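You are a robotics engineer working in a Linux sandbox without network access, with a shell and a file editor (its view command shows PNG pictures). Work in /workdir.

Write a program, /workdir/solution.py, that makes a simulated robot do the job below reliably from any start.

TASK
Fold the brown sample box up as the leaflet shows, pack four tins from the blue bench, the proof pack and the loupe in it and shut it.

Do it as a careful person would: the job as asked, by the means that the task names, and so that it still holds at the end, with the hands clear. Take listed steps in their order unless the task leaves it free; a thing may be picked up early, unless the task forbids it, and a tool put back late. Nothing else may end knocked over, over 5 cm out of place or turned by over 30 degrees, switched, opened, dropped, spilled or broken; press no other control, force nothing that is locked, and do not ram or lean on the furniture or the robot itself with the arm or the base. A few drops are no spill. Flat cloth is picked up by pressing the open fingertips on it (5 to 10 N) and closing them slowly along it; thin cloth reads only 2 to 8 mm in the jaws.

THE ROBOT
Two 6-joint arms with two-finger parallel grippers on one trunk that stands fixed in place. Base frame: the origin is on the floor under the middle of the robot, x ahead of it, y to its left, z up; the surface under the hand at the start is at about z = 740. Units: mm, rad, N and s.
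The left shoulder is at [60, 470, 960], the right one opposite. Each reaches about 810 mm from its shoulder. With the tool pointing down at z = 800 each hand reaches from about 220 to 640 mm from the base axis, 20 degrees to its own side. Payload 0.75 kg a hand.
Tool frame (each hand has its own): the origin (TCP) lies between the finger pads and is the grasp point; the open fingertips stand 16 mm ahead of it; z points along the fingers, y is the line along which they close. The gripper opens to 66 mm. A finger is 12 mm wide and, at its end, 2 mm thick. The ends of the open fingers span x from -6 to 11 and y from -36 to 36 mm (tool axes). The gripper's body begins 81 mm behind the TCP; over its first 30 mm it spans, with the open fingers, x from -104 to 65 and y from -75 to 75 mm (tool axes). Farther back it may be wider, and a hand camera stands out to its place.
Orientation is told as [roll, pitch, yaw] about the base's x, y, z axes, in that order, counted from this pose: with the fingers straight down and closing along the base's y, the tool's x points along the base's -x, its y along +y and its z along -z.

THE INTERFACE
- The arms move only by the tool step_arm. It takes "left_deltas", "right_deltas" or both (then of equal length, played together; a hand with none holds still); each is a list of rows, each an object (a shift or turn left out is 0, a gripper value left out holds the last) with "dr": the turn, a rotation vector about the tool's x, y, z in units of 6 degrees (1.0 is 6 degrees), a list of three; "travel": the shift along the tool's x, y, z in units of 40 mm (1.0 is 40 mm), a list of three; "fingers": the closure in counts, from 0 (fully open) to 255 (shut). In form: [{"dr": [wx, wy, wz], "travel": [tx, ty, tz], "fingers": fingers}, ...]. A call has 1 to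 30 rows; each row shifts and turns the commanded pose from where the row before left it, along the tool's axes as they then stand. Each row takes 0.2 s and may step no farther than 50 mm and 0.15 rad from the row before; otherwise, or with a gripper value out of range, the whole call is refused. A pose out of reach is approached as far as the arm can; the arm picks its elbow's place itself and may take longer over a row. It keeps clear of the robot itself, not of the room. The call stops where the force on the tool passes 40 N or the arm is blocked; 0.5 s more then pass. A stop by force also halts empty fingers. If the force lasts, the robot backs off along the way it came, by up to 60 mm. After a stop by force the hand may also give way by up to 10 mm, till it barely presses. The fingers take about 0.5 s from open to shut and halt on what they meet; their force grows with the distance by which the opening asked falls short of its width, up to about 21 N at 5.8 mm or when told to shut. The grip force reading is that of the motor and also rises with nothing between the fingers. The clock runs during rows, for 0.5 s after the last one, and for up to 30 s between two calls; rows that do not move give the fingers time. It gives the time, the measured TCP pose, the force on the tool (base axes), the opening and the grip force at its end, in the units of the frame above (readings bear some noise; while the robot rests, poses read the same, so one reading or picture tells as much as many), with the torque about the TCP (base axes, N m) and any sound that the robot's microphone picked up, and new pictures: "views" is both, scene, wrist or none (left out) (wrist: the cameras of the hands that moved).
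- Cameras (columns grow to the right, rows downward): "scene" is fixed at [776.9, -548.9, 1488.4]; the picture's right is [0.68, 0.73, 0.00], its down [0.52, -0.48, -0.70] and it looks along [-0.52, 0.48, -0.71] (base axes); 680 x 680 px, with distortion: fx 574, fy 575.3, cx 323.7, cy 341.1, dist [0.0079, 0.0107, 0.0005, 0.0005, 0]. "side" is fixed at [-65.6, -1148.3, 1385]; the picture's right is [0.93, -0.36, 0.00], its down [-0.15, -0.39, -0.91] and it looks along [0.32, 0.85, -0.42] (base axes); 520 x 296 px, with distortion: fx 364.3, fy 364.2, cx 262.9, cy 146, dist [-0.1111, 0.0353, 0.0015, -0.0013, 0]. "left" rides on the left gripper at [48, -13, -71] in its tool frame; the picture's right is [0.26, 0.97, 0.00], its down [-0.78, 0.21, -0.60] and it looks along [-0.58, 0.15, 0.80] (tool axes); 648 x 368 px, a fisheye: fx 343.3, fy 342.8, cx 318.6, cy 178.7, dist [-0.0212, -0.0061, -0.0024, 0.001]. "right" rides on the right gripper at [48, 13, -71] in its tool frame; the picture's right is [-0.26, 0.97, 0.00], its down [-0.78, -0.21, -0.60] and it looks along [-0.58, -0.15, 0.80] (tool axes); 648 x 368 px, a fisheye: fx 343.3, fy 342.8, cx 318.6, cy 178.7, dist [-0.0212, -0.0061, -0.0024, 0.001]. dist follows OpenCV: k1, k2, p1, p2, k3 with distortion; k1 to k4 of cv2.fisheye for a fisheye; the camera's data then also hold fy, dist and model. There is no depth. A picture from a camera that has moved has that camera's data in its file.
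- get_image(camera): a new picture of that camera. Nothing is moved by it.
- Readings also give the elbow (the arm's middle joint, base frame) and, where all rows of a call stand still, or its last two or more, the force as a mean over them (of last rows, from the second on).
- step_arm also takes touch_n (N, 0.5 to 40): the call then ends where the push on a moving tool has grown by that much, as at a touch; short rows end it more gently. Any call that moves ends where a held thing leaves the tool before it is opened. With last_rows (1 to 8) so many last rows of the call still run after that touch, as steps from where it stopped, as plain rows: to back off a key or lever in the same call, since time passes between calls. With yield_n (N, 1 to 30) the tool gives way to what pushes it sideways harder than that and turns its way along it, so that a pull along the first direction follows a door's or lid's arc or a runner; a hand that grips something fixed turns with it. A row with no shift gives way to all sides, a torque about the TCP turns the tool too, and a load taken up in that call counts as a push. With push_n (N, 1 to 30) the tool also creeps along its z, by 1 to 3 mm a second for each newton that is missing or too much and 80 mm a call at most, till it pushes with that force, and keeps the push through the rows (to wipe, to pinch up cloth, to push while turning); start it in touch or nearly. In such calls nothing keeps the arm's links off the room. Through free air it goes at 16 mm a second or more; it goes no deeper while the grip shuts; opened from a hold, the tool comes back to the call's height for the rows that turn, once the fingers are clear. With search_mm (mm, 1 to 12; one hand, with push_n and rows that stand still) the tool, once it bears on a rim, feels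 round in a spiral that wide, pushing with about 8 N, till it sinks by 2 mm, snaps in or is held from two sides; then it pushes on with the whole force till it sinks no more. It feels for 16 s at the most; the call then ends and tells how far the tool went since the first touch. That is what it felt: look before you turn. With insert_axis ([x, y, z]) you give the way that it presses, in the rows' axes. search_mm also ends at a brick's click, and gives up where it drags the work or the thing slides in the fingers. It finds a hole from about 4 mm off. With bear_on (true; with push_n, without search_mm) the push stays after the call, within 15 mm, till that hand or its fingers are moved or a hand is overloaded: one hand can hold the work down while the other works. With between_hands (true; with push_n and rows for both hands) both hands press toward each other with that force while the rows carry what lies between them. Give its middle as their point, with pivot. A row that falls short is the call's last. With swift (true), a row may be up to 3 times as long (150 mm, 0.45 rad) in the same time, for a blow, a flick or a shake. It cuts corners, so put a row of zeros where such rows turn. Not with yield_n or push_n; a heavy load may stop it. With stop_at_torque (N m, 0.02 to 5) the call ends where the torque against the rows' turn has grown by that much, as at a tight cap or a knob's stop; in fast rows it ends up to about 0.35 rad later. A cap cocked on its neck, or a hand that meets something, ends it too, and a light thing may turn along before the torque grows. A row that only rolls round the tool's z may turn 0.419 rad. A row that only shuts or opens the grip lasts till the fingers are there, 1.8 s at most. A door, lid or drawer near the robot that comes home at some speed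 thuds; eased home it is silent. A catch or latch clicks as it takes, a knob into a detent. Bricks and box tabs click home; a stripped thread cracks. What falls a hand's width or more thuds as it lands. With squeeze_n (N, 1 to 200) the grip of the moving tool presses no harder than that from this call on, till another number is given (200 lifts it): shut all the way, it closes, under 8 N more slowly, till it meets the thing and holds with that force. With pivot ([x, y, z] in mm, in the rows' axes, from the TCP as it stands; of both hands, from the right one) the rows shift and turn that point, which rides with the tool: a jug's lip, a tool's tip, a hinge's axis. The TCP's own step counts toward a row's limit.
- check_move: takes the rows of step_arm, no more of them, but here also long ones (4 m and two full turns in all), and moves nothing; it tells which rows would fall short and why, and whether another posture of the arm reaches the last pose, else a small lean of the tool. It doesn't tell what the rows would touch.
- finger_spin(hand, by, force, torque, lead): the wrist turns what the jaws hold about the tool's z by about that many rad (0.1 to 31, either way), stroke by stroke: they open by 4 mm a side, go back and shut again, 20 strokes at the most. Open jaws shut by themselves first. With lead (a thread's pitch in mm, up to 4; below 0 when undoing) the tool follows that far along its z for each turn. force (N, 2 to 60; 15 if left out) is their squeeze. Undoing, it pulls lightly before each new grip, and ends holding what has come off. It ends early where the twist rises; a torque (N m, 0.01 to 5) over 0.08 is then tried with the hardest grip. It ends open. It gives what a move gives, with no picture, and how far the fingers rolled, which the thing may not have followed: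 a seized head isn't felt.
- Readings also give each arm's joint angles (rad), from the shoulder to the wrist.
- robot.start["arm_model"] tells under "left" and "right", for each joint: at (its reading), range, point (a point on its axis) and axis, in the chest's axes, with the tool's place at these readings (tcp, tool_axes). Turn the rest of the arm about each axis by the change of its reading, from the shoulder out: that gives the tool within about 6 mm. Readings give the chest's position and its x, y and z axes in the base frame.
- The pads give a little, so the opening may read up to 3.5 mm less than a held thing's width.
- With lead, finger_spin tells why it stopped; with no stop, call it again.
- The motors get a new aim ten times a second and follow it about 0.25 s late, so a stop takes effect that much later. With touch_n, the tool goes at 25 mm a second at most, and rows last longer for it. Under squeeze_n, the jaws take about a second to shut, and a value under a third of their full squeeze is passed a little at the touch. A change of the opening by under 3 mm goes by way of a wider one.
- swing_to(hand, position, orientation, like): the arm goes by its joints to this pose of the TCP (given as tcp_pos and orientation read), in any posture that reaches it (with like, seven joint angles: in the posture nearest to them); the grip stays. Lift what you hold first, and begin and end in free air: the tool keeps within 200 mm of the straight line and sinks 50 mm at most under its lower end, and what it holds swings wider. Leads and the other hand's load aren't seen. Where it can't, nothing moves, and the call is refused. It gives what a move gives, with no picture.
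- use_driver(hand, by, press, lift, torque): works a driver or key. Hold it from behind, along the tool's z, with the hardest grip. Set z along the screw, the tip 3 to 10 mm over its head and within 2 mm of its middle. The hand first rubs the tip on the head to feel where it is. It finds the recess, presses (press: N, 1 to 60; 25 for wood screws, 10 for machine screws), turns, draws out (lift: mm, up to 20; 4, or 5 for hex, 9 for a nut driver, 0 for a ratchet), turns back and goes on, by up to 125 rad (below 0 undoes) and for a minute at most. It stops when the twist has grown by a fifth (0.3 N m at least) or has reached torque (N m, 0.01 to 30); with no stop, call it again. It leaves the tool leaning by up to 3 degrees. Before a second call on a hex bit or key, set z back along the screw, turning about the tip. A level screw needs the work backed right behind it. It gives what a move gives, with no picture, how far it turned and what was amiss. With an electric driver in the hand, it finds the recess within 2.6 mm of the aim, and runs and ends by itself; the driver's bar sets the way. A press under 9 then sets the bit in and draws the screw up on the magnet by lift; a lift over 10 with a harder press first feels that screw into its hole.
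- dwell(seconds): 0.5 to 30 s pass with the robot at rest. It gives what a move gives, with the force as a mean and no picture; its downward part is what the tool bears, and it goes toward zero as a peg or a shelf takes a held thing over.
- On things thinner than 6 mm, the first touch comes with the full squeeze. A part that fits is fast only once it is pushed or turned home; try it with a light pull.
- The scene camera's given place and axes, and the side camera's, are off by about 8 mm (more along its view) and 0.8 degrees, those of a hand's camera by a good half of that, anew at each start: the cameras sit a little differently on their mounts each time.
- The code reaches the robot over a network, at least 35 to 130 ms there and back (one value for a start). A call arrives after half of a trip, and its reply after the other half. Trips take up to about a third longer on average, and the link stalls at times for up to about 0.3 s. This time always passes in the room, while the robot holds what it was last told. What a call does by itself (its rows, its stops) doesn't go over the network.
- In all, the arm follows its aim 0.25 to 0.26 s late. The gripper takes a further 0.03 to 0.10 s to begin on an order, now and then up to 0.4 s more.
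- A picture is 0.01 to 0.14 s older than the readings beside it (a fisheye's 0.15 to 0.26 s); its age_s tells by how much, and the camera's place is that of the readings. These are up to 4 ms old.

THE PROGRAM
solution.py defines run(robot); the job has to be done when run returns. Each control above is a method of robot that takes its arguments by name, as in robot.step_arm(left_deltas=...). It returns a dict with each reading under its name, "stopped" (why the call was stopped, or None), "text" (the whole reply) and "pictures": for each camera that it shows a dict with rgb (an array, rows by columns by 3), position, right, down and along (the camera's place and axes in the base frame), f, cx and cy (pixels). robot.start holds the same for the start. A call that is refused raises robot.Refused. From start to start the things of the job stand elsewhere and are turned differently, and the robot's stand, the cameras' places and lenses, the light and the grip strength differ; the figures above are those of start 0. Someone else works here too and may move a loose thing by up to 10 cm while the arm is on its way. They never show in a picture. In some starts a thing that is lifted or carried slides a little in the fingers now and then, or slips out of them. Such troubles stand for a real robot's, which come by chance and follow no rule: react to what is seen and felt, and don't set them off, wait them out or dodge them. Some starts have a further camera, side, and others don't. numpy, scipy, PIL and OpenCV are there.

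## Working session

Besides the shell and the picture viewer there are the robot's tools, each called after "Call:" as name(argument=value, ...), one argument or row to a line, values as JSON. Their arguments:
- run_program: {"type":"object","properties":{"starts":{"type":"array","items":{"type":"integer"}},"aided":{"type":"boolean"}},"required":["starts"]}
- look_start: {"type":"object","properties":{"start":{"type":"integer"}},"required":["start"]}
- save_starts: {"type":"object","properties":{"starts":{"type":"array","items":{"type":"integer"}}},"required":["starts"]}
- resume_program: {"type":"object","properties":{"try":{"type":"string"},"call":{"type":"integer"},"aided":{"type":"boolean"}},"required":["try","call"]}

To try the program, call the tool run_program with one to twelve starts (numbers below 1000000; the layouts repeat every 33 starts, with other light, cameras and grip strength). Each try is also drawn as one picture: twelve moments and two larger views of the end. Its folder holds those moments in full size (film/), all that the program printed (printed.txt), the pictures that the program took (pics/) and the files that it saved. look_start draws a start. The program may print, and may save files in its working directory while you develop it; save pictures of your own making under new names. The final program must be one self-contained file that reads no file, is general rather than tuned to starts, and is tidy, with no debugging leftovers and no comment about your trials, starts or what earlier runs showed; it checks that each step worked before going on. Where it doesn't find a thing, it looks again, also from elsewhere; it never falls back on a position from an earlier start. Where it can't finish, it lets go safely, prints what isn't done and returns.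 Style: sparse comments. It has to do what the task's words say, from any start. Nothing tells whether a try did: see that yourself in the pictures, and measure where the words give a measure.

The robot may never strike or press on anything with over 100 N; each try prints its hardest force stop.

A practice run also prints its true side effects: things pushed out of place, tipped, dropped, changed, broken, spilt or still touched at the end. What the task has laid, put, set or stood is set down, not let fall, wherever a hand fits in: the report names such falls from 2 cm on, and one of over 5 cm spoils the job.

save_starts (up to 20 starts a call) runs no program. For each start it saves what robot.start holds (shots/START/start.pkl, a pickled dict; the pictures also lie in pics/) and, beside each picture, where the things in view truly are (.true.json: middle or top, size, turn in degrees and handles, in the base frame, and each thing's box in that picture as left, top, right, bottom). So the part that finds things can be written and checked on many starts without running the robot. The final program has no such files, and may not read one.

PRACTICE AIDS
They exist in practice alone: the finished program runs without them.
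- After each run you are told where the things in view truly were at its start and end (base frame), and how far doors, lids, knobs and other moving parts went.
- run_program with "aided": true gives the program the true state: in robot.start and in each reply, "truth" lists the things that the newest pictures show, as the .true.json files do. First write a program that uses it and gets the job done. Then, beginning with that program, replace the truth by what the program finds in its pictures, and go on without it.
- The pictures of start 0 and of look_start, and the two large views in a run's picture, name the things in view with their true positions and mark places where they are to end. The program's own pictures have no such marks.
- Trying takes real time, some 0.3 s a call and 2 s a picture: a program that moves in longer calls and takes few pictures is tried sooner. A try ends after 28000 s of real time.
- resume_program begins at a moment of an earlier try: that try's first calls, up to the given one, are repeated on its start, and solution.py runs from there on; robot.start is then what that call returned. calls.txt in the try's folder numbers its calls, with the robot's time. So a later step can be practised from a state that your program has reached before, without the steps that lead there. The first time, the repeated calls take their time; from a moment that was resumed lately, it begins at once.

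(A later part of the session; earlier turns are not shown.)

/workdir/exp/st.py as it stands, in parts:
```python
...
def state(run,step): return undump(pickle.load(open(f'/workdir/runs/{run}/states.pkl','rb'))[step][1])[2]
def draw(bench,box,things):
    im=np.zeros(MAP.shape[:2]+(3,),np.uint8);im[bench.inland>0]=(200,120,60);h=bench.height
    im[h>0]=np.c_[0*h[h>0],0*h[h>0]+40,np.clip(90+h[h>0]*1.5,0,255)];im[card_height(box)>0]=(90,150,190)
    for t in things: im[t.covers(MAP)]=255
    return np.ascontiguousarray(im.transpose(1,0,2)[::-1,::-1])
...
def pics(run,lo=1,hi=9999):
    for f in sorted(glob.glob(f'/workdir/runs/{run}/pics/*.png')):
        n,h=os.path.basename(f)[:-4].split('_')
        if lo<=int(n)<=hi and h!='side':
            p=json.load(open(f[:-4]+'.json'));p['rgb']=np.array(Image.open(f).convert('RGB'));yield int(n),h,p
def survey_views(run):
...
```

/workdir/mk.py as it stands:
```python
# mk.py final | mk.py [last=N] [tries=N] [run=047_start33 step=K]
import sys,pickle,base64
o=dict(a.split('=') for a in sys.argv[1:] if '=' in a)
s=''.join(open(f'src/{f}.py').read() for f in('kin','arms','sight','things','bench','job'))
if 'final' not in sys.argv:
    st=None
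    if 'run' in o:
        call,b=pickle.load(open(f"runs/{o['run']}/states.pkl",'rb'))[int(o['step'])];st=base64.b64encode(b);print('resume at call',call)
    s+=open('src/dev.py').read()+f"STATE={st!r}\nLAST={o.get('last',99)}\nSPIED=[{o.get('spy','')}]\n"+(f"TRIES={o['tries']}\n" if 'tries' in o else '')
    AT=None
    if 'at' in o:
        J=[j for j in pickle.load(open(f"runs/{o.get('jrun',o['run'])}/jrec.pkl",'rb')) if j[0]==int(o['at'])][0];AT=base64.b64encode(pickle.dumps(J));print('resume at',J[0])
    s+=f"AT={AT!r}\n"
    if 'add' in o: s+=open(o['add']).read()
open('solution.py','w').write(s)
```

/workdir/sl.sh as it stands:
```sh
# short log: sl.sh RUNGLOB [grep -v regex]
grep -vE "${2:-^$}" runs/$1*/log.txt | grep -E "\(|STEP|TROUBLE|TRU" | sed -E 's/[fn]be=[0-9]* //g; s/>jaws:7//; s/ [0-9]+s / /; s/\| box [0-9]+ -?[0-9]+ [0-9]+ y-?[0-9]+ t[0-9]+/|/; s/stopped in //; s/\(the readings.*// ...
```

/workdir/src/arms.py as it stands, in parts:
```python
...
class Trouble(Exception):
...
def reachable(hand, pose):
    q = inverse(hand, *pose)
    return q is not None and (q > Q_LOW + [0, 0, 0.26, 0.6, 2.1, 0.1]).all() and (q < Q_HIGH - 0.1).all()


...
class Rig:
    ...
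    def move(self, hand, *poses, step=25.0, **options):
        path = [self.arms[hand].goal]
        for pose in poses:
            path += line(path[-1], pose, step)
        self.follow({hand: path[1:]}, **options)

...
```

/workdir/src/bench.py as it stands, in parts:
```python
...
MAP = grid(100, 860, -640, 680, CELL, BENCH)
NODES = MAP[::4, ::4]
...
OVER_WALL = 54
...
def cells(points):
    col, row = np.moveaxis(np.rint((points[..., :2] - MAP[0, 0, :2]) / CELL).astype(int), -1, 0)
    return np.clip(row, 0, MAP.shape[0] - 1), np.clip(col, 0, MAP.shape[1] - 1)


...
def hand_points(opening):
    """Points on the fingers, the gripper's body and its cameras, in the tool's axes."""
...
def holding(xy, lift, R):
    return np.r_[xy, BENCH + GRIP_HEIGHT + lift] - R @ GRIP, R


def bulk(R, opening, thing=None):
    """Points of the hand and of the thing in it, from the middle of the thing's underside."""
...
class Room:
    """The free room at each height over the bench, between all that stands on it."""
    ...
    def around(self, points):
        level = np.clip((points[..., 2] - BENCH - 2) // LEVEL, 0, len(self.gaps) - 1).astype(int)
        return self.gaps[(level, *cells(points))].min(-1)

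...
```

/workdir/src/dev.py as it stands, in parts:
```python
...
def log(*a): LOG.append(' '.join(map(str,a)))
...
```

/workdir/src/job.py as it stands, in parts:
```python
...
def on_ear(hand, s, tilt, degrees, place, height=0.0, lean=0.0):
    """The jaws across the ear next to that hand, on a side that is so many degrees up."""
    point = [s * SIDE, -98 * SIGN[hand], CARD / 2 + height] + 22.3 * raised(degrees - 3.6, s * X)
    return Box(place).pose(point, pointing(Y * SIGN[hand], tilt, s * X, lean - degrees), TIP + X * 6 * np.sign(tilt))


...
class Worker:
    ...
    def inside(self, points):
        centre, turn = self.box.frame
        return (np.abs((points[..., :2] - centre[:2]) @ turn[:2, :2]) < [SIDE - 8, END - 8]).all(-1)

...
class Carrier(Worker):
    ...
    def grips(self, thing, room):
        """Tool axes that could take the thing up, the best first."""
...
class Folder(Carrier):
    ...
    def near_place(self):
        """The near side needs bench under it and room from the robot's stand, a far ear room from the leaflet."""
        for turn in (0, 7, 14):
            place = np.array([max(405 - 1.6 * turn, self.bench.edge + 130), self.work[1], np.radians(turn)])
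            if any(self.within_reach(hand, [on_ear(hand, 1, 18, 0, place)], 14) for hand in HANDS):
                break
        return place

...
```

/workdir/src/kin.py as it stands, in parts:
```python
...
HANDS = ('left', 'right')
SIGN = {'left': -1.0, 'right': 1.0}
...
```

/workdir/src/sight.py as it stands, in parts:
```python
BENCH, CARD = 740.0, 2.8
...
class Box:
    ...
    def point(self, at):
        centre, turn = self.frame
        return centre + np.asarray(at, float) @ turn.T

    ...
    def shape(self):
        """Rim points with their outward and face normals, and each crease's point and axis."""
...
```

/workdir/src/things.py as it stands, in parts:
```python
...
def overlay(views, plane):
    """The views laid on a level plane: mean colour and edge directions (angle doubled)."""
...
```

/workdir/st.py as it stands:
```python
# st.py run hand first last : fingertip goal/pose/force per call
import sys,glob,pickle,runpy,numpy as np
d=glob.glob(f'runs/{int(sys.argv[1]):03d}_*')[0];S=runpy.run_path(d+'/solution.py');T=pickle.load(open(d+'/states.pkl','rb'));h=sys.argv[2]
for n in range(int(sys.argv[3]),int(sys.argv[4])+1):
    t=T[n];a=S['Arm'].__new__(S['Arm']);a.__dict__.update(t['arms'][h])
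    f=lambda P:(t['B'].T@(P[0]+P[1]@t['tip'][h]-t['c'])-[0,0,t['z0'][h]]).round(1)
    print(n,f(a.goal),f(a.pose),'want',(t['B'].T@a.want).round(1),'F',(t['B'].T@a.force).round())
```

```bash
cd /workdir && cat exp/s2.py - > /tmp/a.py <<'E'
d=state('073_start115',18)
w=Folder.__new__(Folder);vars(w).update(d)
t=min(w.things,key=lambda t:t.xy[0]);t.xy=w.box.point([-81,297,0])[:2]
room=w.room(t);hand='left'
ends = np.linalg.norm(NODES - w.box.point([0, -20 * SIGN[hand], 0]), axis=-1) < 22
R=w.grips(t,room)[0];print(R.round(2))
route=room.route(hand,t,R,ends,OVER_WALL*w.inside(NODES))
pts=bulk(R,43,t)
print(' '.join('(%d,%d)h%d g%d'%(*xy,l,room.around(np.r_[xy,BENCH+l]+pts)) for xy,l in route))
im=draw(d['bench'],d['box'],w.things+w.packed)
for xy,l in route:
    r,c=cells(xy);cv2.circle(im,(im.shape[1]-1-int(r),im.shape[0]-1-int(c)),2,(0,255,0),-1)
fs=sorted(glob.glob('runs/073_start115/film/*'));print(fs[-6:])
P=[(n,h,p) for n,h,p in pics('073_start115',60,200) if h=='scene'];print([n for n,h,p in P])
cv2.imwrite('view/a.png',im)
E
python3 - < /tmp/a.py; grep -E "^43[2-9]" runs/073_start115/log.txt | cut -c1-120
```

```text
[[-0.22  0.97  0.1 ]
 [ 0.89  0.24 -0.4 ]
 [-0.41  0.   -0.91]]
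(306,289)h12 g16 (316,296)h12 g22 (332,296)h12 g24 (348,296)h12 g24 (364,296)h12 g26 (380,296)h12 g26 (396,296)h12 g28 (412,296)h12 g28 (428,296)h12 g27 (444,296)h12 g26 (460,296)h12 g22 (476,296)h12 g22 (492,296)h12 g27 (508,296)h12 g33 (524,296)h12 g38 (540,288)h12 g35 (556,272)h12 g25 (569,256)h12 g30 (580,240)h12 g29 (588,224)h12 g31 (588,208)h12 g26 (588,192)h12 g24 (588,176)h12 g20 (588,160)h12 g20 (588,144)h12 g22 (588,128)h12 g22 (588,112)h12 g24 (585,96)h12 g23 (574,80)h12 g27 (564,64)h12 g27 (553,48)h12 g20 (542,32)h12 g18 (532,16)h28 g28 (516,8)h54 g92 (500,8)h54 g89 (484,8)h54 g86 (468,8)h54 g85 (452,8)h54 g88 (436,8)h54 g91 (420,8)h54 g96 (404,8)h54 g102 (388,8)h54 g111
['runs/073_start115/film/06_860s.png', 'runs/073_start115/film/07_994s.png', 'runs/073_start115/film/08_1090s.png', 'runs/073_start115/film/09_1127s.png', 'runs/073_start115/film/10_1148s.png', 'runs/073_start115/film/11_1173s.png']
[118, 139, 153, 177, 196]
432 951s pack:16>bring:17 L(-81,295,18) e(2.1,-0.6,-0.7) F(4,-2,-7) w41.4
433 957s pack:16>bring:18 L(185,79,18) e(-1.3,0.0,-4.3) F(14,-10,-6) w41.4
434 962s pack:16>bring:18 L(-47,34,60) e(0.5,-0.7,-1.0) F(7,-11,-6) w41.4
435 963s pack:16>bring:19 L(-47,34,20) e(0.5,-0.4,0.6) F(0,-1,7) w41.4
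436 964s pack:16>bring:19 L(-47,34,8) e(2.8,-4.5,9.6) F(-3,8,17) w41.4
437 966s pack:16>bring:21
438 972s pack:16>bring:25 L(206,225,18) e(2.9,-0.1,-1.2) F(18,-6,-7) w41.4
439 977s pack:16>bring:25 L(-81,295,18) e(0.9,-1.3,-0.8) F(-0,2,2) w41.1
```

View /workdir/view/a.png

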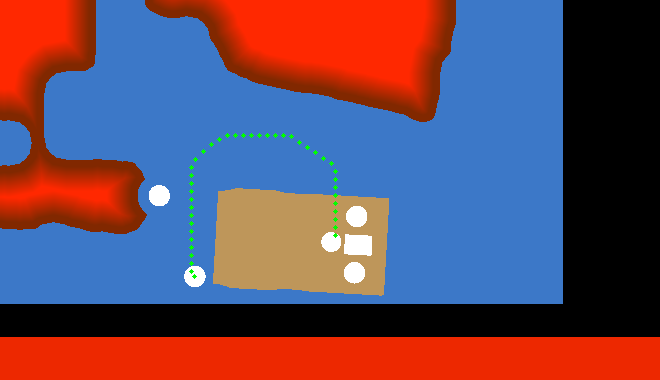

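```bash
cd /workdir && sh sl.sh 073_start133 "retreat|scan:|locate:2" | grep -E "CAL|LOC|slide:6|TROUBLE" | head -14 | cut -c1-150; cat exp/s2.py - > /tmp/a.py <<'E'
d=state('073_start133',2)
w=Folder.__new__(Folder);vars(w).update(d);w.fixtures=Room(w.bench,None,[])
print(w.near_place(),w.bench.edge,w.work)
im=draw(d['bench'],d['box'],w.things)
sc=[p for n,h,p in pics('073_start133',1,30) if h=='scene'][1]
V,_,_=survey_views('073_start133');col=overlay(V,MAP)[0]
cv2.imwrite('view/a.png',np.hstack([im,np.uint8(col.clip(0,255))[...,::-1].transpose(1,0,2)[::-1,::-1],cv2.resize(sc['rgb'][...,::-1],(im.shape[0],)*2)]))
for turn in (0,7,14,21):
  place=np.array([max(405 - 1.6 * turn, w.bench.edge + 130), w.work[1], np.radians(turn)])
  for hand in HANDS:
    print(turn,hand,[(t,int(reachable(hand,P)),int(w.fixtures.around(P[0]+hand_points(50)@P[1].T))) for t in(13,18) for P in [on_ear(hand,1,t,0,place)]])
E
python3 - < /tmp/a.py
cat > exp/r5.py <<'E'
def pack(self,count):
    SPY[0]='both';arm=self.arms['left'];arm.asked=0;R=arm.goal[1]
    for xy,l in [((553,48),12),((542,32),12),((532,16),28),((516,8),54),((484,8),54),((452,8),54),((420,8),54),((388,8),54)]:
        self.rig.move('left',holding(np.array(xy,float),l,R))
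        log('KEY',xy,[(t['centre'],t.get('tilt')) for t in self.rig.reply['truth'] if t['name']=='tin' and t['centre'][2]>754][:1])
    raise Trouble('end')
Folder.pack=pack
E
python3 mk.py run=073_start115 step=18 at=433 tries=1 add=exp/r5.py
```

```text
  CAL (-0.0,-0.5,0.1,2.7,-0.4,-2.0) (-0.3,-0.3,0.2,-1.1,2.2,0.3) edge 196.0 box (367.4,-137.4,0.1) box 375 -132 741 y1 t0 
71 raise_side:16>slide:6 R(134,35,6) e(1.4,-0.3,-2.0) F(-12,-10,3) w38.1
  LOC (381.1,-11.4,-0.6)  mis 0.002 [232, 246, 344]
104 raise_side:16>slide:6 R(121,-89,6) e(0.7,-1.4,-1.3) F(-12,-9,4) w38.1
  LOC (381.4,-10.1,-0.6)  mis 0.002 [231, 243, 346]
145 raise_side:16>slide:6 R(121,-91,6) e(-0.2,0.5,0.4) F(-13,-9,2) w38.1
  LOC (379.8,-7.7,-0.8)  mis 0.002 [229, 245, 351]
178 raise_side:16>slide:6 R(123,-93,6) e(-2.2,-0.6,-0.9) F(-12,-8,2) w38.1
  LOC (379.8,-9.4,-0.9)  mis 0.002 [230, 247, 349]
  TROUBLE its crease is not bent
  LOC (380.0,-9.3,-0.9)  mis 0.002 [228, 245, 347]
218 raise_side:16>slide:6 R(122,-91,6) e(0.0,-0.8,1.1) F(-12,-9,2) w38.1
  LOC (382.2,-7.1,-0.0)  mis 0.002 [230, 250, 349]
253 raise_side:16>slide:6 R(119,-95,6) e(0.4,-0.3,-0.1) F(16,12,-7) w38.1
[382.6       -10.          0.2443461] 196.0 [368. -10.   0.]
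0 left [(13, 1, 0), (18, 1, 0)]
0 right [(13, 1, 0), (18, 1, 0)]
7 left [(13, 1, 7), (18, 1, 6)]
7 right [(13, 1, 0), (18, 1, 0)]
14 left [(13, 1, 32), (18, 1, 34)]
14 right [(13, 0, 0), (18, 0, 0)]
21 left [(13, 1, 60), (18, 1, 62)]
21 right [(13, 0, 0), (18, 0, 0)]
resume at call 409
resume at 433
```

View /workdir/view/a.png

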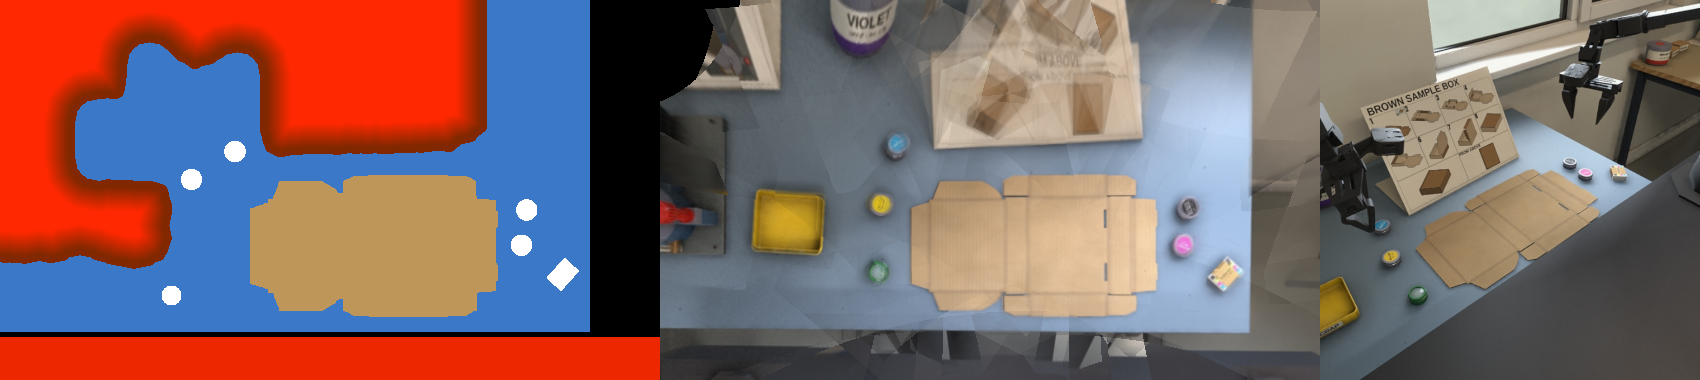

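Call:
resume_program(
  try="073_start115",
  call=433,
  aided=true,
)

```text
start 115: the program ran to its end; ended at 965 s after 8 calls; force stops 0; side effects: ink blue is still touched; picture: runs/074_start115/film.png
truly, at the start (base frame, mm): brown sample box middle [423.0, -80.0, 741.0], turned -4.0 degrees; tin middle [582.0, -312.0, 749.0], turned 145.0 degrees; brown sample box inside top [423.0, -78.0, 743.0], turned -4.0 degrees; tin middle [467.0, 363.0, 749.0], turned 9.0 degrees; tin middle [335.0, 287.0, 749.0], turned 63.0 degrees; tin middle [369.0, -359.0, 749.0], turned -8.0 degrees; proof pack middle [495.0, -331.0, 749.0], turned 78.0 degrees; loupe middle [588.0, 229.0, 749.0], turned 152.0 degrees; brown sample box inner wall middle [413.0, -235.0, 741.0], turned to 0.0 degrees (shut 90.0, open 0.0); brown sample box wall top middle [414.0, -210.0, 741.0], turned to -0.0 degrees (shut 90.0, open 0.0); brown sample box left front ear middle [297.0, -178.0, 741.0], turned to -0.0 degrees (shut 90.0, open 0.0); brown sample box front wall middle [416.0, -184.0, 741.0], turned to -0.0 degrees (shut 90.0, open 0.0); brown sample box left back ear middle [312.0, 31.0, 741.0], turned to 0.0 degrees (shut 90.0, open 0.0); brown sample box left lid wing middle [328.0, 133.0, 741.0], turned to 0.0 degrees (shut 90.0, open 0.0); brown sample box left side middle [304.0, -72.0, 741.0], turned to 0.0 degrees (shut 90.0, open 0.0); brown sample box right front ear middle [535.0, -195.0, 741.0], turned to -0.0 degrees (shut 90.0, open 0.0)
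truly, at the end (base frame, mm): brown sample box middle [367.0, -9.0, 741.0], turned -3.0 degrees; tin middle [388.0, 10.0, 795.0], turned 63.0 degrees; brown sample box inside top [367.0, -8.0, 743.0], turned -3.0 degrees; tin middle [311.0, -27.0, 752.0], turned -20.0 degrees; tin middle [424.0, -32.0, 752.0], turned 134.0 degrees; tin middle [467.0, 363.0, 749.0], turned 9.0 degrees; proof pack middle [365.0, -36.0, 752.0], turned 87.0 degrees; loupe middle [372.0, 19.0, 752.0], turned 104.0 degrees; brown sample box right back ear middle [442.0, 65.0, 764.0], turned to 89.9 degrees (shut 90.0, open 0.0); brown sample box right side middle [463.0, -15.0, 764.0], turned to 89.8 degrees (shut 90.0, open 0.0); brown sample box back wall middle [373.0, 92.0, 752.0], turned to 27.1 degrees (shut 90.0, open 0.0); brown sample box wall top middle [362.0, -88.0, 787.0], turned to 89.4 degrees (shut 90.0, open 0.0); brown sample box inner wall middle [362.0, -84.0, 764.0], turned to 89.7 degrees (shut 90.0, open 0.0); brown sample box front wall middle [362.0, -91.0, 764.0], turned to 89.4 degrees (shut 90.0, open 0.0); brown sample box left back ear middle [300.0, 73.0, 764.0], turned to 89.9 degrees (shut 90.0, open 0.0); brown sample box right front ear middle [430.0, -92.0, 764.0], turned to 89.6 degrees (shut 90.0, open 0.0)
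truly, parts that move: brown sample box inner wall turns from 90 (shut) to 0 (open) degrees: 0 at the start, 0 to 110 on the way, 89.7 at the end; brown sample box wall top turns from 90 (shut) to 0 (open) degrees: -0 at the start, -0 to 97 on the way, 89.4 at the end; brown sample box left front ear turns from 90 (shut) to 0 (open) degrees: -0 at the start, -26.5 to 107.1 on the way, 89.6 at the end; brown sample box front wall turns from 90 (shut) to 0 (open) degrees: -0 at the start, -0 to 90.4 on the way, 89.4 at the end; brown sample box left back ear turns from 90 (shut) to 0 (open) degrees: 0 at the start, -26.4 to 153.1 on the way, 89.9 at the end; brown sample box left lid wing turns from 90 (shut) to 0 (open) degrees: 0 at the start, 0 to 134.9 on the way, 78.8 at the end; brown sample box left side turns from 90 (shut) to 0 (open) degrees: 0 at the start, 0 to 145.5 on the way, 89.9 at the end; brown sample box right front ear turns from 90 (shut) to 0 (open) degrees: -0 at the start, -16.6 to 108.8 on the way, 89.6 at the end
Could not pack thing 5 of 6: end
FAILED 18 pack thing 5 of 6
```

```bash
cd /workdir && cut -c1-130 runs/074*/log.txt
```

```text
STEP 18 pack thing 5 of 6 call 433
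434 958s pack:3 L(180,68,18) e(-0.4,1.9,-3.7) F(13,-8,-6) w41.4 | box 369 -9 741 y-3 t0 back=27 fbe=90 ffe=90 fs=90 fw=79 inner=90
KEY (553, 48) []
435 959s pack:3 L(170,52,18) e(-0.4,-1.4,-2.2) F(-15,11,3) w41.4 | box 369 -9 741 y-3 t0 back=27 fbe=90 ffe=90 front=89 fs=90 fw=7
KEY (542, 32) []
436 960s pack:3 L(161,35,34) e(-1.0,-0.2,-1.9) F(3,-3,-6) w41.4 | box 369 -9 741 y-3 t0 back=27 fbe=90 ffe=90 front=89 fs=90 fw=79
KEY (532, 16) [([530.0, 19.0, 769.0], 2)]
437 961s pack:3 L(145,26,60) e(-1.0,0.8,-2.6) F(4,-3,-6) w41.4 | box 369 -9 741 y-3 t0 back=27 fbe=90 ffe=90 front=89 fs=90 fw=79 
KEY (516, 8) [([514.0, 12.0, 795.0], 1)]
438 962s pack:3 L(113,24,60) e(1.4,0.3,-0.6) F(16,-15,-4) w41.4 | box 367 -9 741 y-3 t0 back=27 fbe=90 ffe=90 front=89 fs=90 fw=79
KEY (484, 8) [([484.0, 12.0, 796.0], 1)]
439 963s pack:3 L(81,23,60) e(1.1,-1.7,-1.2) F(13,-13,-4) w41.4 | box 367 -9 741 y-3 t0 back=27 fbe=90 ffe=90 front=89 fs=90 fw=79
KEY (452, 8) [([452.0, 10.0, 796.0], 2)]
440 964s pack:3 L(49,21,60) e(0.9,-1.9,-2.7) F(11,-12,-6) w41.4 | box 367 -9 741 y-3 t0 back=27 fbe=90 ffe=90 front=89 fs=90 inner
KEY (420, 8) [([420.0, 9.0, 794.0], 1)]
441 965s pack:3 L(17,19,60) e(0.5,-1.1,-1.6) F(9,-11,-5) w41.4 | box 367 -9 741 y-3 t0 back=27 fbe=90 ffe=90 front=89 fs=90 inner=
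KEY (388, 8) [([388.0, 10.0, 795.0], 2)]
  TROUBLE end
  THINGS t(468,360)0.94 t(316,344)0.91 PACKED t(313,-30)0.97 t(426,-34)0.92 l(375,17)0.90 p(369,-37)0.76
```

```bash
cd /workdir && wc -l src/*.py && cat src/job.py | sed -n 1,420p
```

```text
  215 src/arms.py
  129 src/bench.py
   82 src/dev.py
  934 src/job.py
  112 src/kin.py
  399 src/sight.py
   80 src/things.py
 1951 total


# Camera stations: x, distance to the hand's own side, height, then heading, tilt and lean in degrees.
LOOKOUT = (360, 290, 235, -105, 10, 0)
PEEK = (290, 30, 190, 0, -15, 0)
OVER_BLANK = [(330, 200, 290, 0, -20, 0), (330, 60, 190, -10, -5, 10), (290, 70, 100, 10, 0, 0),
              (380, 40, 140, -20, -10, 25), (380, 110, 110, -45, -10, 0), (400, 100, 150, -90, -10, 0),
              (440, 140, 110, -130, 0, 0), (400, 220, 120, -90, 15, 0), (400, 260, 130, -60, -15, -15)]
OVER_THINGS = [(420, 330, 260, 0, -12, 0), (300, 380, 280, 0, -25, 0)]
ELSEWHERE = [(330, 200, 290, 0, -20, 0), (430, 220, 270, -10, -5, 0), (400, 470, 260, -25, -10, 0),
             (330, 380, 250, -90, -25, 0)]
WHOLE_BENCH = (190, 780, -580, 620)

WORK_X, WORK_Y = 368.0, (-10.0, 4.0)
WALL_TOP = np.array([0, -EAR, 48.2])
SLOTS = np.array([(u, v) for u in (-56, 0, 56) for v in (-25, 29)])
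SIDES = {-1: 'near', 1: 'far'}
OTHER = {'left': 'right', 'right': 'left'}
BENT = (24, 20, 44)
TRIES = 5


def station(hand, spot):
    x, y, z, heading, tilt, lean = spot
    s = -SIGN[hand]
    return np.array([x, s * y, BENCH + z]), pointing(rot(Z * np.radians(s * heading)) @ X, tilt, Y * s, lean)


def raised(degrees, flat=Y, up=Z):
    return flat * np.cos(np.radians(degrees)) + up * np.sin(np.radians(degrees))


def backed(pose, distance):
    return pose[0] - pose[1][:, 2] * distance, pose[1]


def lifted(pose, distance):
    return pose[0] + Z * distance, pose[1]


def on_ear(hand, s, tilt, degrees, place, height=0.0, lean=0.0):
    """The jaws across the ear next to that hand, on a side that is so many degrees up."""
    point = [s * SIDE, -98 * SIGN[hand], CARD / 2 + height] + 22.3 * raised(degrees - 3.6, s * X)
    return Box(place).pose(point, pointing(Y * SIGN[hand], tilt, s * X, lean - degrees), TIP + X * 6 * np.sign(tilt))


def on_lid(back, lid, along, u=0.0):
    return np.array([u, END, CARD / 2]) + WALL * raised(back) + along * raised(back + lid)


class Worker:
    """What is known of the bench, and the moves that all steps share. Points are given in the box's frame."""

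    def __init__(self, robot):
        self.rig = Rig(robot)
        self.arms = self.rig.arms
        self.cameras, self.box, self.bench, self.fixtures, self.work = {}, None, None, None, None
        self.things, self.packed, self.holds, self.turns = [], [], {}, list(HANDS)
        self.doubted = np.zeros(2)

    def at(self, point, R, tip=TIP):
        return self.box.pose(point, R, tip)

    def guide(self, hand, R, tip=TIP):
        def go(*points, push=None, **options):
            if push is not None:
                self.arms[hand].want = self.box.frame[1] @ (np.zeros(3) + push)
            self.rig.move(hand, *[self.at(point, R, tip) for point in points], **options)
        return go

    def jaw_pose(self, u, v, z, lean, opening, side=1):
        return self.at([u, v, z], pointing(X, 0, Y, lean), TIP + Y * side * opening / 2)

    def jaws(self, hand, keys, u=0.0, side=1, step=5.0, hold=0):
        """Lead the fingertip on one side through keys of (v, z, lean, opening)."""
        path, openings = [self.arms[hand].goal], [self.arms[hand].asked]
        for key in keys:
            leg = line(path[-1], self.jaw_pose(u, *key, side), step, 0.08)
            path += leg
            openings += list(np.linspace(openings[-1], key[3], len(leg) + 1)[1:])
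        self.rig.follow({hand: path[1:]}, openings[1:], hold)

    def clamp(self, hand, thinnest, thickest, what):
        self.rig.move(hand, opening=0, hold=3)
        if self.arms[hand].opening > thickest:
            self.rig.move(hand, hold=2)
        require(thinnest <= self.arms[hand].opening <= thickest, f'{what} is not in the jaws')

    def pin(self, hand, point, force=17, opening=OPEN, tilt=48, lean=0):
        if self.holds.get(hand) == (*point, opening):
            return
        self.let_go(hand)
        point, R, tip = np.array(point), pointing(Y * SIGN[hand], tilt, X, lean), TIP + X * 5.5
        self.rig.fly({hand: self.at([*point[:2], 80], R, tip)}, opening=opening)
        go = self.guide(hand, R, tip)
        go(point + Z * 8, step=12)
        self.rig.settle(hand)
        go(point, step=4)
        self.rig.press(**{hand: -Z * force})
        self.holds[hand] = (*point, opening)

    def grab(self, hand, point, R, thickness=CARD):
        """Clamp a standing wall from above."""
        if self.holds.get(hand) == (*point, 0):
            return
        self.let_go(hand)
        self.rig.fly({hand: self.at([*point[:2], 80], R)}, opening=38)
        self.rig.move(hand, self.at(point, R), step=12)
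        self.rig.settle(hand)
        self.clamp(hand, thickness / 3, thickness + 4, 'the wall')
        self.holds[hand] = (*point, 0)

    def grab_front(self):
        self.grab('right', (0, -EAR, 15), pointing(X), 3 * CARD)

    def grab_side(self, hand, tilt=12):
        self.grab(hand, (-SIDE - 1.5, -35 * SIGN[hand], 20), pointing(Y * SIGN[hand], tilt))

    def tip_box(self, hand, hinge, axis, degrees):
        """Turn the box that this hand holds about an axis on the bench."""
        (p, R), centre = self.arms[hand].goal, self.box.point(hinge)
        turns = [rot(self.box.frame[1] @ axis * angle) for angle in np.radians(np.linspace(0, degrees, 6)[1:])]
        self.rig.move(hand, *[(centre + turn @ (p - centre), turn @ R) for turn in turns], step=10, hold=2)

    def stand_by(self, hand):
        self.let_go(hand)
        self.rig.fly({hand: station(hand, LOOKOUT)})

    def let_go(self, *hands):
        for hand in set(hands) & set(self.holds):
            self.rig.press(**{hand: 0})
            if self.holds.pop(hand)[-1] == 0:
                self.rig.move(hand, opening=38, hold=2)
            pose = self.arms[hand].goal
            self.rig.move(hand, lifted(pose, BENCH + 100 - pose[0][2]))

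    def retreat(self):
        """Draw both hands out of whatever they are in, the way the fingers point; one that pins the box goes last."""
        pins, self.holds = [hand for hand, hold in self.holds.items() if hold[-1]], {}
        for hand in set(HANDS) - set(pins):
            self.arms[hand].rest()
        for hand in sorted(HANDS, key=pins.count):
            arm = self.arms[hand]
            arm.rest()
            self.rig.move(hand, opening=min(OPEN, arm.opening + 14), hold=2, squeeze_n=200)
            self.rig.press(**{hand: 0})
            if arm.goal[0][2] < BENCH + 200:
                home = unit((shoulder(hand) - arm.goal[0]) * [1, 1, 0])
                p, R = backed(arm.goal, 60)
                up = max(0, BENCH + 200 - p[2])
                self.rig.move(hand, (p + home * 5, R), (p + home * (5 + up / 5) + Z * up, R), step=15)
            self.rig.fly({hand: station(hand, LOOKOUT)}, opening=OPEN)
        self.rig.anchor()

    def view(self, name):
        return View(self.cameras[name], self.rig.reply['pictures'][name], self.arms.get(name))

    def look(self, hands, spot, scene=True):
        self.let_go(*hands)
        self.rig.fly({hand: station(hand, spot) for hand in hands}, opening=OPEN, hold=2,
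                     views='both' if scene else 'wrist')
        return [self.view(name) for name in [*hands] + ['scene'] * scene]

    def locate(self, hands=HANDS, creases=None, spot=LOOKOUT):
        """Find the box anew, with the angles of the creases named as (likely, lowest, highest)."""
        box, views, before = self.box, self.look(hands, spot), self.box.place.value.copy()
        fits = []
        for anywhere in (False, True):
            box.lay(before)
            for name, angles in (creases or {}).items():
                box.expect(name, angles[0], 6)
            if anywhere:
                search(box, views, np.arange(-45, 46, 3))
                search(box, views, np.arange(-6, 7, 3))
            match(box, views, (20, 12))
            seek(box, views, creases or {})
            match(box, views, (12, 6, 3))
            fits.append((misfit(box, views) + 0.02 * anywhere, box.place, copy.deepcopy(box.folds)))
            if fits[0][0] < 0.04:
                break
        error, box.place, box.folds = min(fits, key=lambda fit: fit[0])
        if error > 0.3:
            box.lay(before)
            require(spot != ELSEWHERE[0], 'the box is not in sight')
            return self.locate(HANDS, creases, ELSEWHERE[0])
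        for thing in self.packed:
            thing.xy += (box.place.value - before)[:2]
        return views

    def survey(self):
        """Find the flat blank, learn from it how cameras and arms are off, and map the bench."""
        self.cameras = {'scene': Camera()}
        for hand, arm in self.arms.items():
            self.cameras[hand], arm.joints.value = Camera(arm.joints), np.zeros(6)
            arm.rest()
        views = self.look(HANDS, OVER_THINGS[1])
        first = views[-1]
        for hand in HANDS:
            for spot in OVER_BLANK + OVER_THINGS[:1]:
                views += self.look([hand], spot, scene=False)
        views += self.look(HANDS, LOOKOUT)
        earlier, self.box = self.box, calibrate(views)
        for arm in self.arms.values():
            arm.rest()
        confirmed = earlier and self.lies_at(earlier.place.value, 0.4)
        require(confirmed or not has_moved(first, views[-1], self.box), 'the blank was moved meanwhile')
        require(misfit(self.box, views) < (0.2 if confirmed else 0.06), 'the flat blank is not in sight')
        self.bench = Bench(*overlay(views, MAP))
        if not self.find_loose(views):
            self.scan()
        self.bench.find_fixtures(self.box, self.things)
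        self.fixtures = Room(self.bench, None, [])
        middle = self.box.point([0, 70, 0])[1] - 70
        self.work = np.array([WORK_X, np.clip(middle, *WORK_Y), 0.0])

    def missing(self, things):
        have = [thing.kind for thing in things]
        return [kind for kind, count in WANTED.items() for _ in range(count - have.count(kind))]

    def inside(self, points):
        centre, turn = self.box.frame
        return (np.abs((points[..., :2] - centre[:2]) @ turn[:2, :2]) < [SIDE - 8, END - 8]).all(-1)

    def take_stock(self, loose, packed):
        """Of all that seems to lie on the bench and in the box, keep the likeliest, as many as there are."""
        kept = []
        for thing in sorted(loose + packed, key=lambda thing: -thing.score):
            if thing.kind in self.missing(kept):
                kept.append(thing)
        self.things, self.packed = ([thing for thing in kept if thing in group] for group in (loose, packed))
        return not self.missing([thing for thing in kept if thing.score > 0.6])

    def find_loose(self, views):
        loose = [thing for thing in find_things(views, WHOLE_BENCH)
                 if self.bench.inland[cells(thing.xy)] > 0 and not self.inside(thing.xy)]
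        for thing in loose:
            thing.score -= 0.25 * (self.bench.height[cells(thing.xy)] > 0)
        return self.take_stock(loose, self.packed)

    def scan(self):
        views = []
        for spots in (OVER_THINGS + ELSEWHERE[:1], ELSEWHERE[1:]):
            for spot in spots:
                views += self.look(HANDS, spot, scene=spot == spots[1])
            if self.find_loose(views):
                break


class Carrier(Worker):
    def room(self, without):
        return Room(self.bench, self.box, [thing for thing in self.things + self.packed if thing is not without])

    def hand_for(self, thing):
        return 'left' if thing.xy[1] > 0 else 'right'

    def grips(self, thing, room):
        """Tool axes that could take the thing up, the best first."""
        hand, options = self.hand_for(thing), []
        radial = np.arctan2(*(thing.xy - shoulder(hand)[:2])[::-1])
        headings = radial + np.radians(np.arange(-100, 101, 10))
        for heading in (thing.yaw, thing.yaw + np.pi) if thing.kind == 'proof pack' else headings:
            for tilt in (0, 12, 24, 34, -12, -24):
                R = pointing(rot(Z * heading) @ X, tilt)
                if all(reachable(hand, holding(thing.xy, lift, R)) for lift in (0, 60)):
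                    gap = room.around(np.r_[thing.xy, BENCH] + bulk(R, OPEN))
                    options.append((min(gap, 16) - 0.12 * abs(tilt) - abs(wrap(heading - radial / 2)), R))
        require(options, f'the {thing.kind} is out of reach')
        return [R for _, R in sorted(options, key=lambda option: -option[0])]

    def aloft(self, hand, pose):
        p, R = backed(pose, 170)
        home = unit((shoulder(hand) - p) * [1, 1, 0])
        return next(((p + home * d, R) for d in range(0, 90, 15) if reachable(hand, (p + home * d, R))), (p, R))

    def pick(self, thing, R):
        hand = self.hand_for(thing)
        self.rig.fly({hand: self.aloft(hand, holding(thing.xy, 0, R))}, opening=OPEN)
        self.rig.move(hand, backed(holding(thing.xy, 0, R), 65), hold=2, views='wrist')
        (x, y), view = thing.xy, self.view(hand)
        found = [other for other in find_things([view], (x - 70, x + 70, y - 70, y + 70))
                 if other.kind == thing.kind and np.linalg.norm(other.xy - thing.xy) < 12]
        if found:
            R = rot(Z * wrap(2 * (found[0].yaw - thing.yaw)) / 2) @ R
            thing.xy, thing.yaw = found[0].xy, found[0].yaw
        else:
            # Glare can hide it from close up: go on only if another scan has shown it in the same place.
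            doubted, self.doubted = self.doubted, thing.xy
            require(np.linalg.norm(doubted - thing.xy) < 6, f'the {thing.kind} is gone from its place')
        pose = holding(thing.xy, 0, R)
        self.rig.move(hand, backed(pose, 26))
        self.rig.settle(hand)
        self.rig.move(hand, pose, step=9)
        require(self.arms[hand].pose[0][2] < pose[0][2] + 7, f'a finger came down on the {thing.kind}')
        self.clamp(hand, WIDTH[thing.kind] - 5, WIDTH[thing.kind] + 2, f'the {thing.kind}')
        return R

    def bring(self, thing, R, route, end):
        """Carry the thing along a route and set it down at a pose, or back where it was if that fails."""
        hand = self.hand_for(thing)
        arm, width = self.arms[hand], WIDTH[thing.kind]

        def set_down(pose):
            self.rig.move(hand, lifted(pose, 12), step=12, carrying=True)
            self.rig.settle(hand)
            self.rig.move(hand, pose, step=5, hold=1, carrying=True)
            require(arm.opening > width - 8, f'the {thing.kind} slipped out')
            require(arm.pose[0][2] < pose[0][2] + 9, f'the {thing.kind} came down on something')
            self.rig.move(hand, opening=width + 7, hold=3)
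            self.rig.move(hand, lifted(pose, 24), lifted(pose, 55), step=12)
            self.rig.move(hand, self.aloft(hand, pose))

        poses = [holding(xy, lift, R) for xy, lift in [(thing.xy, route[0][1])] + route[1:]]
        try:
            self.rig.move(hand, poses[0], step=12, carrying=True)
            self.rig.move(hand, *poses[1:], lifted(end, poses[-1][0][2] - end[0][2]), carrying=True)
            set_down(end)
        except Trouble:
            self.rig.wait(0.5)
            if arm.asked == 0 and arm.opening > width - 8:
                arm.rest()
                nearest = np.argmin([np.linalg.norm((pose[0] - arm.goal[0])[:2]) for pose in poses])
                self.rig.move(hand, lifted(arm.goal, poses[nearest][0][2] - arm.goal[0][2]), *poses[nearest::-1])
                set_down(holding(thing.xy, 0, R))
            raise

    def clear(self, zone):
        """Put the things that lie in a zone of the map aside."""
        away = distance_to(zone)
        for thing in sorted(self.things, key=lambda thing: -away[cells(thing.xy)]):
            if not (zone & thing.covers(MAP)).any():
                continue
            hand, room, radius = self.hand_for(thing), self.room(thing), RADIUS[thing.kind]
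            free = (away > radius + 6) & (self.bench.inland > radius + 8)
            for gap, R in itertools.product((24, 8), self.grips(thing, room)[:12:3]):
                ends = room.fits(bulk(R, OPEN), 8, (free & (room.gaps[0] > radius + gap))[cells(NODES)])
                route = room.route(hand, thing, R, ends)
                if route:
                    break
            require(route, f'there is no room to put the {thing.kind} aside')
            R = self.pick(thing, R)
            self.bring(thing, R, route, holding(route[-1][0], -0.8, R))
            thing.xy = route[-1][0]

    def berth(self, thing, R, room, over):
        """The pose at which the thing and the opened fingers have the most room in the box."""
        hand, options = self.hand_for(thing), []
        spots = grid(-60, 61, -37, 42, 4, 0).reshape(-1, 3)
        liking = (-0.2 * np.linalg.norm(spots[:, None, :2] - SLOTS, axis=-1).min(1)
                  - 3 * (spots[:, 1] * SIGN[hand] > 0) + (np.abs(spots[:, 0]) < 20))
        spots = self.box.point(spots)
        square = self.box.place.value[2] - np.arctan2(R[1, 1], R[0, 1])
        for turn in wrap(square + np.radians(np.arange(0, 360, 90 if thing.kind == 'proof pack' else 15))):
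            turned = rot(Z * turn) @ R
            gaps = room.around(spots[:, None] + Z * CARD + bulk(turned, WIDTH[thing.kind] + 7, thing))
            scores = np.minimum(gaps, 8) - 6 * (gaps < 1) + liking - 0.6 * abs(turn)
            options += [(scores[i], holding(spots[i, :2], CARD - 0.8, turned)) for i in np.argsort(-scores)[:12]]
        for _, pose in sorted(options, key=lambda option: -option[0]):
            way = line(holding(over, OVER_WALL, R), lifted(pose, OVER_WALL))
            if all(reachable(hand, each) for each in way):
                return pose
        raise Trouble(f'there is no room in the box for the {thing.kind}')

    def look_inside(self, hand):
        """What is seen in the box, and, as less sure, what was seen there before and is hidden now."""
        views = self.locate([hand], {'back': (self.box['back'], 0, 100)}, PEEK)
        x, y = self.box.place.value[:2]
        seen = [thing for thing in find_things(views, (x - 130, x + 130, y - 120, y + 120), floor=CARD)
                if self.inside(thing.xy) and thing.score > 0.5]
        return seen + [Thing(thing.kind, thing.xy, thing.yaw, 0.48) for thing in self.packed
                       if all(np.linalg.norm(thing.xy - other.xy) > 35 for other in seen)]

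    def pack(self, count):
        if len(self.packed) >= count:
            return
        require(self.things, 'not found: ' + ', '.join(self.missing(self.packed)))
        thing = min(self.things, key=lambda thing: (thing.kind != 'proof pack', self.hand_for(thing) == 'left',
                                                    np.linalg.norm(thing.xy - self.work[:2])))
        hand, room = self.hand_for(thing), self.room(thing)
        self.stand_by(OTHER[hand])
        ends = np.linalg.norm(NODES - self.box.point([0, -20 * SIGN[hand], 0]), axis=-1) < 22
        for R in self.grips(thing, room):
            route = reachable(hand, holding(NODES[ends].mean(0)[:2], OVER_WALL, R)) and room.route(
                hand, thing, R, ends, OVER_WALL * self.inside(NODES))
            if route:
                break
        require(route, f'there is no way to the box for the {thing.kind}')
        planned = self.berth(thing, R, room, route[-1][0])
        self.bring(thing, self.pick(thing, R), route, planned)
        self.things.remove(thing)
        self.take_stock(self.things, self.look_inside(hand))
        require(len(self.packed) >= count, f'the {thing.kind} is not seen in the box')


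class Folder(Carrier):
    def within_reach(self, hand, poses, gap=8):
        return all(reachable(hand, (p, R)) and self.fixtures.around(p + hand_points(50) @ R.T) > gap for p, R in poses)

    def near_place(self):
        """The near side needs bench under it and room from the robot's stand, a far ear room from the leaflet."""
        for turn in (0, 7, 14):
            place = np.array([max(405 - 1.6 * turn, self.bench.edge + 130), self.work[1], np.radians(turn)])
            if any(self.within_reach(hand, [on_ear(hand, 1, 18, 0, place)], 14) for hand in HANDS):
                break
        return place

    def lies_at(self, place, slack=1):
        return (np.abs(self.box.place.value - place) / slack < [8, 12, 0.06]).all()

    def make_room(self):
        near, zone = self.near_place(), np.zeros(MAP.shape[:2], bool)
        for place in [*np.linspace(self.box.place.value, near, 8), *np.linspace(near, self.work, 4)[1:]]:
            zone |= card_height(Box(place)) > 0
        for place, patch in ((near, (-160, -140, -115, -15)), (self.work, (140, 160, -115, -15)),
                             (self.work, (-22, 22, -220, -175)), (self.work, (-15, 15, 310, 335))):
            zone[cells(Box(place).point(grid(*patch, 2, 0)))] = True
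        self.clear(distance_to(zone) < 12)

    def ear_hold(self, goal):
        """A hand, its poses on an ear, as much of the way to a goal as they allow, and whether it can swing up there."""
        start = self.box.place.value
```

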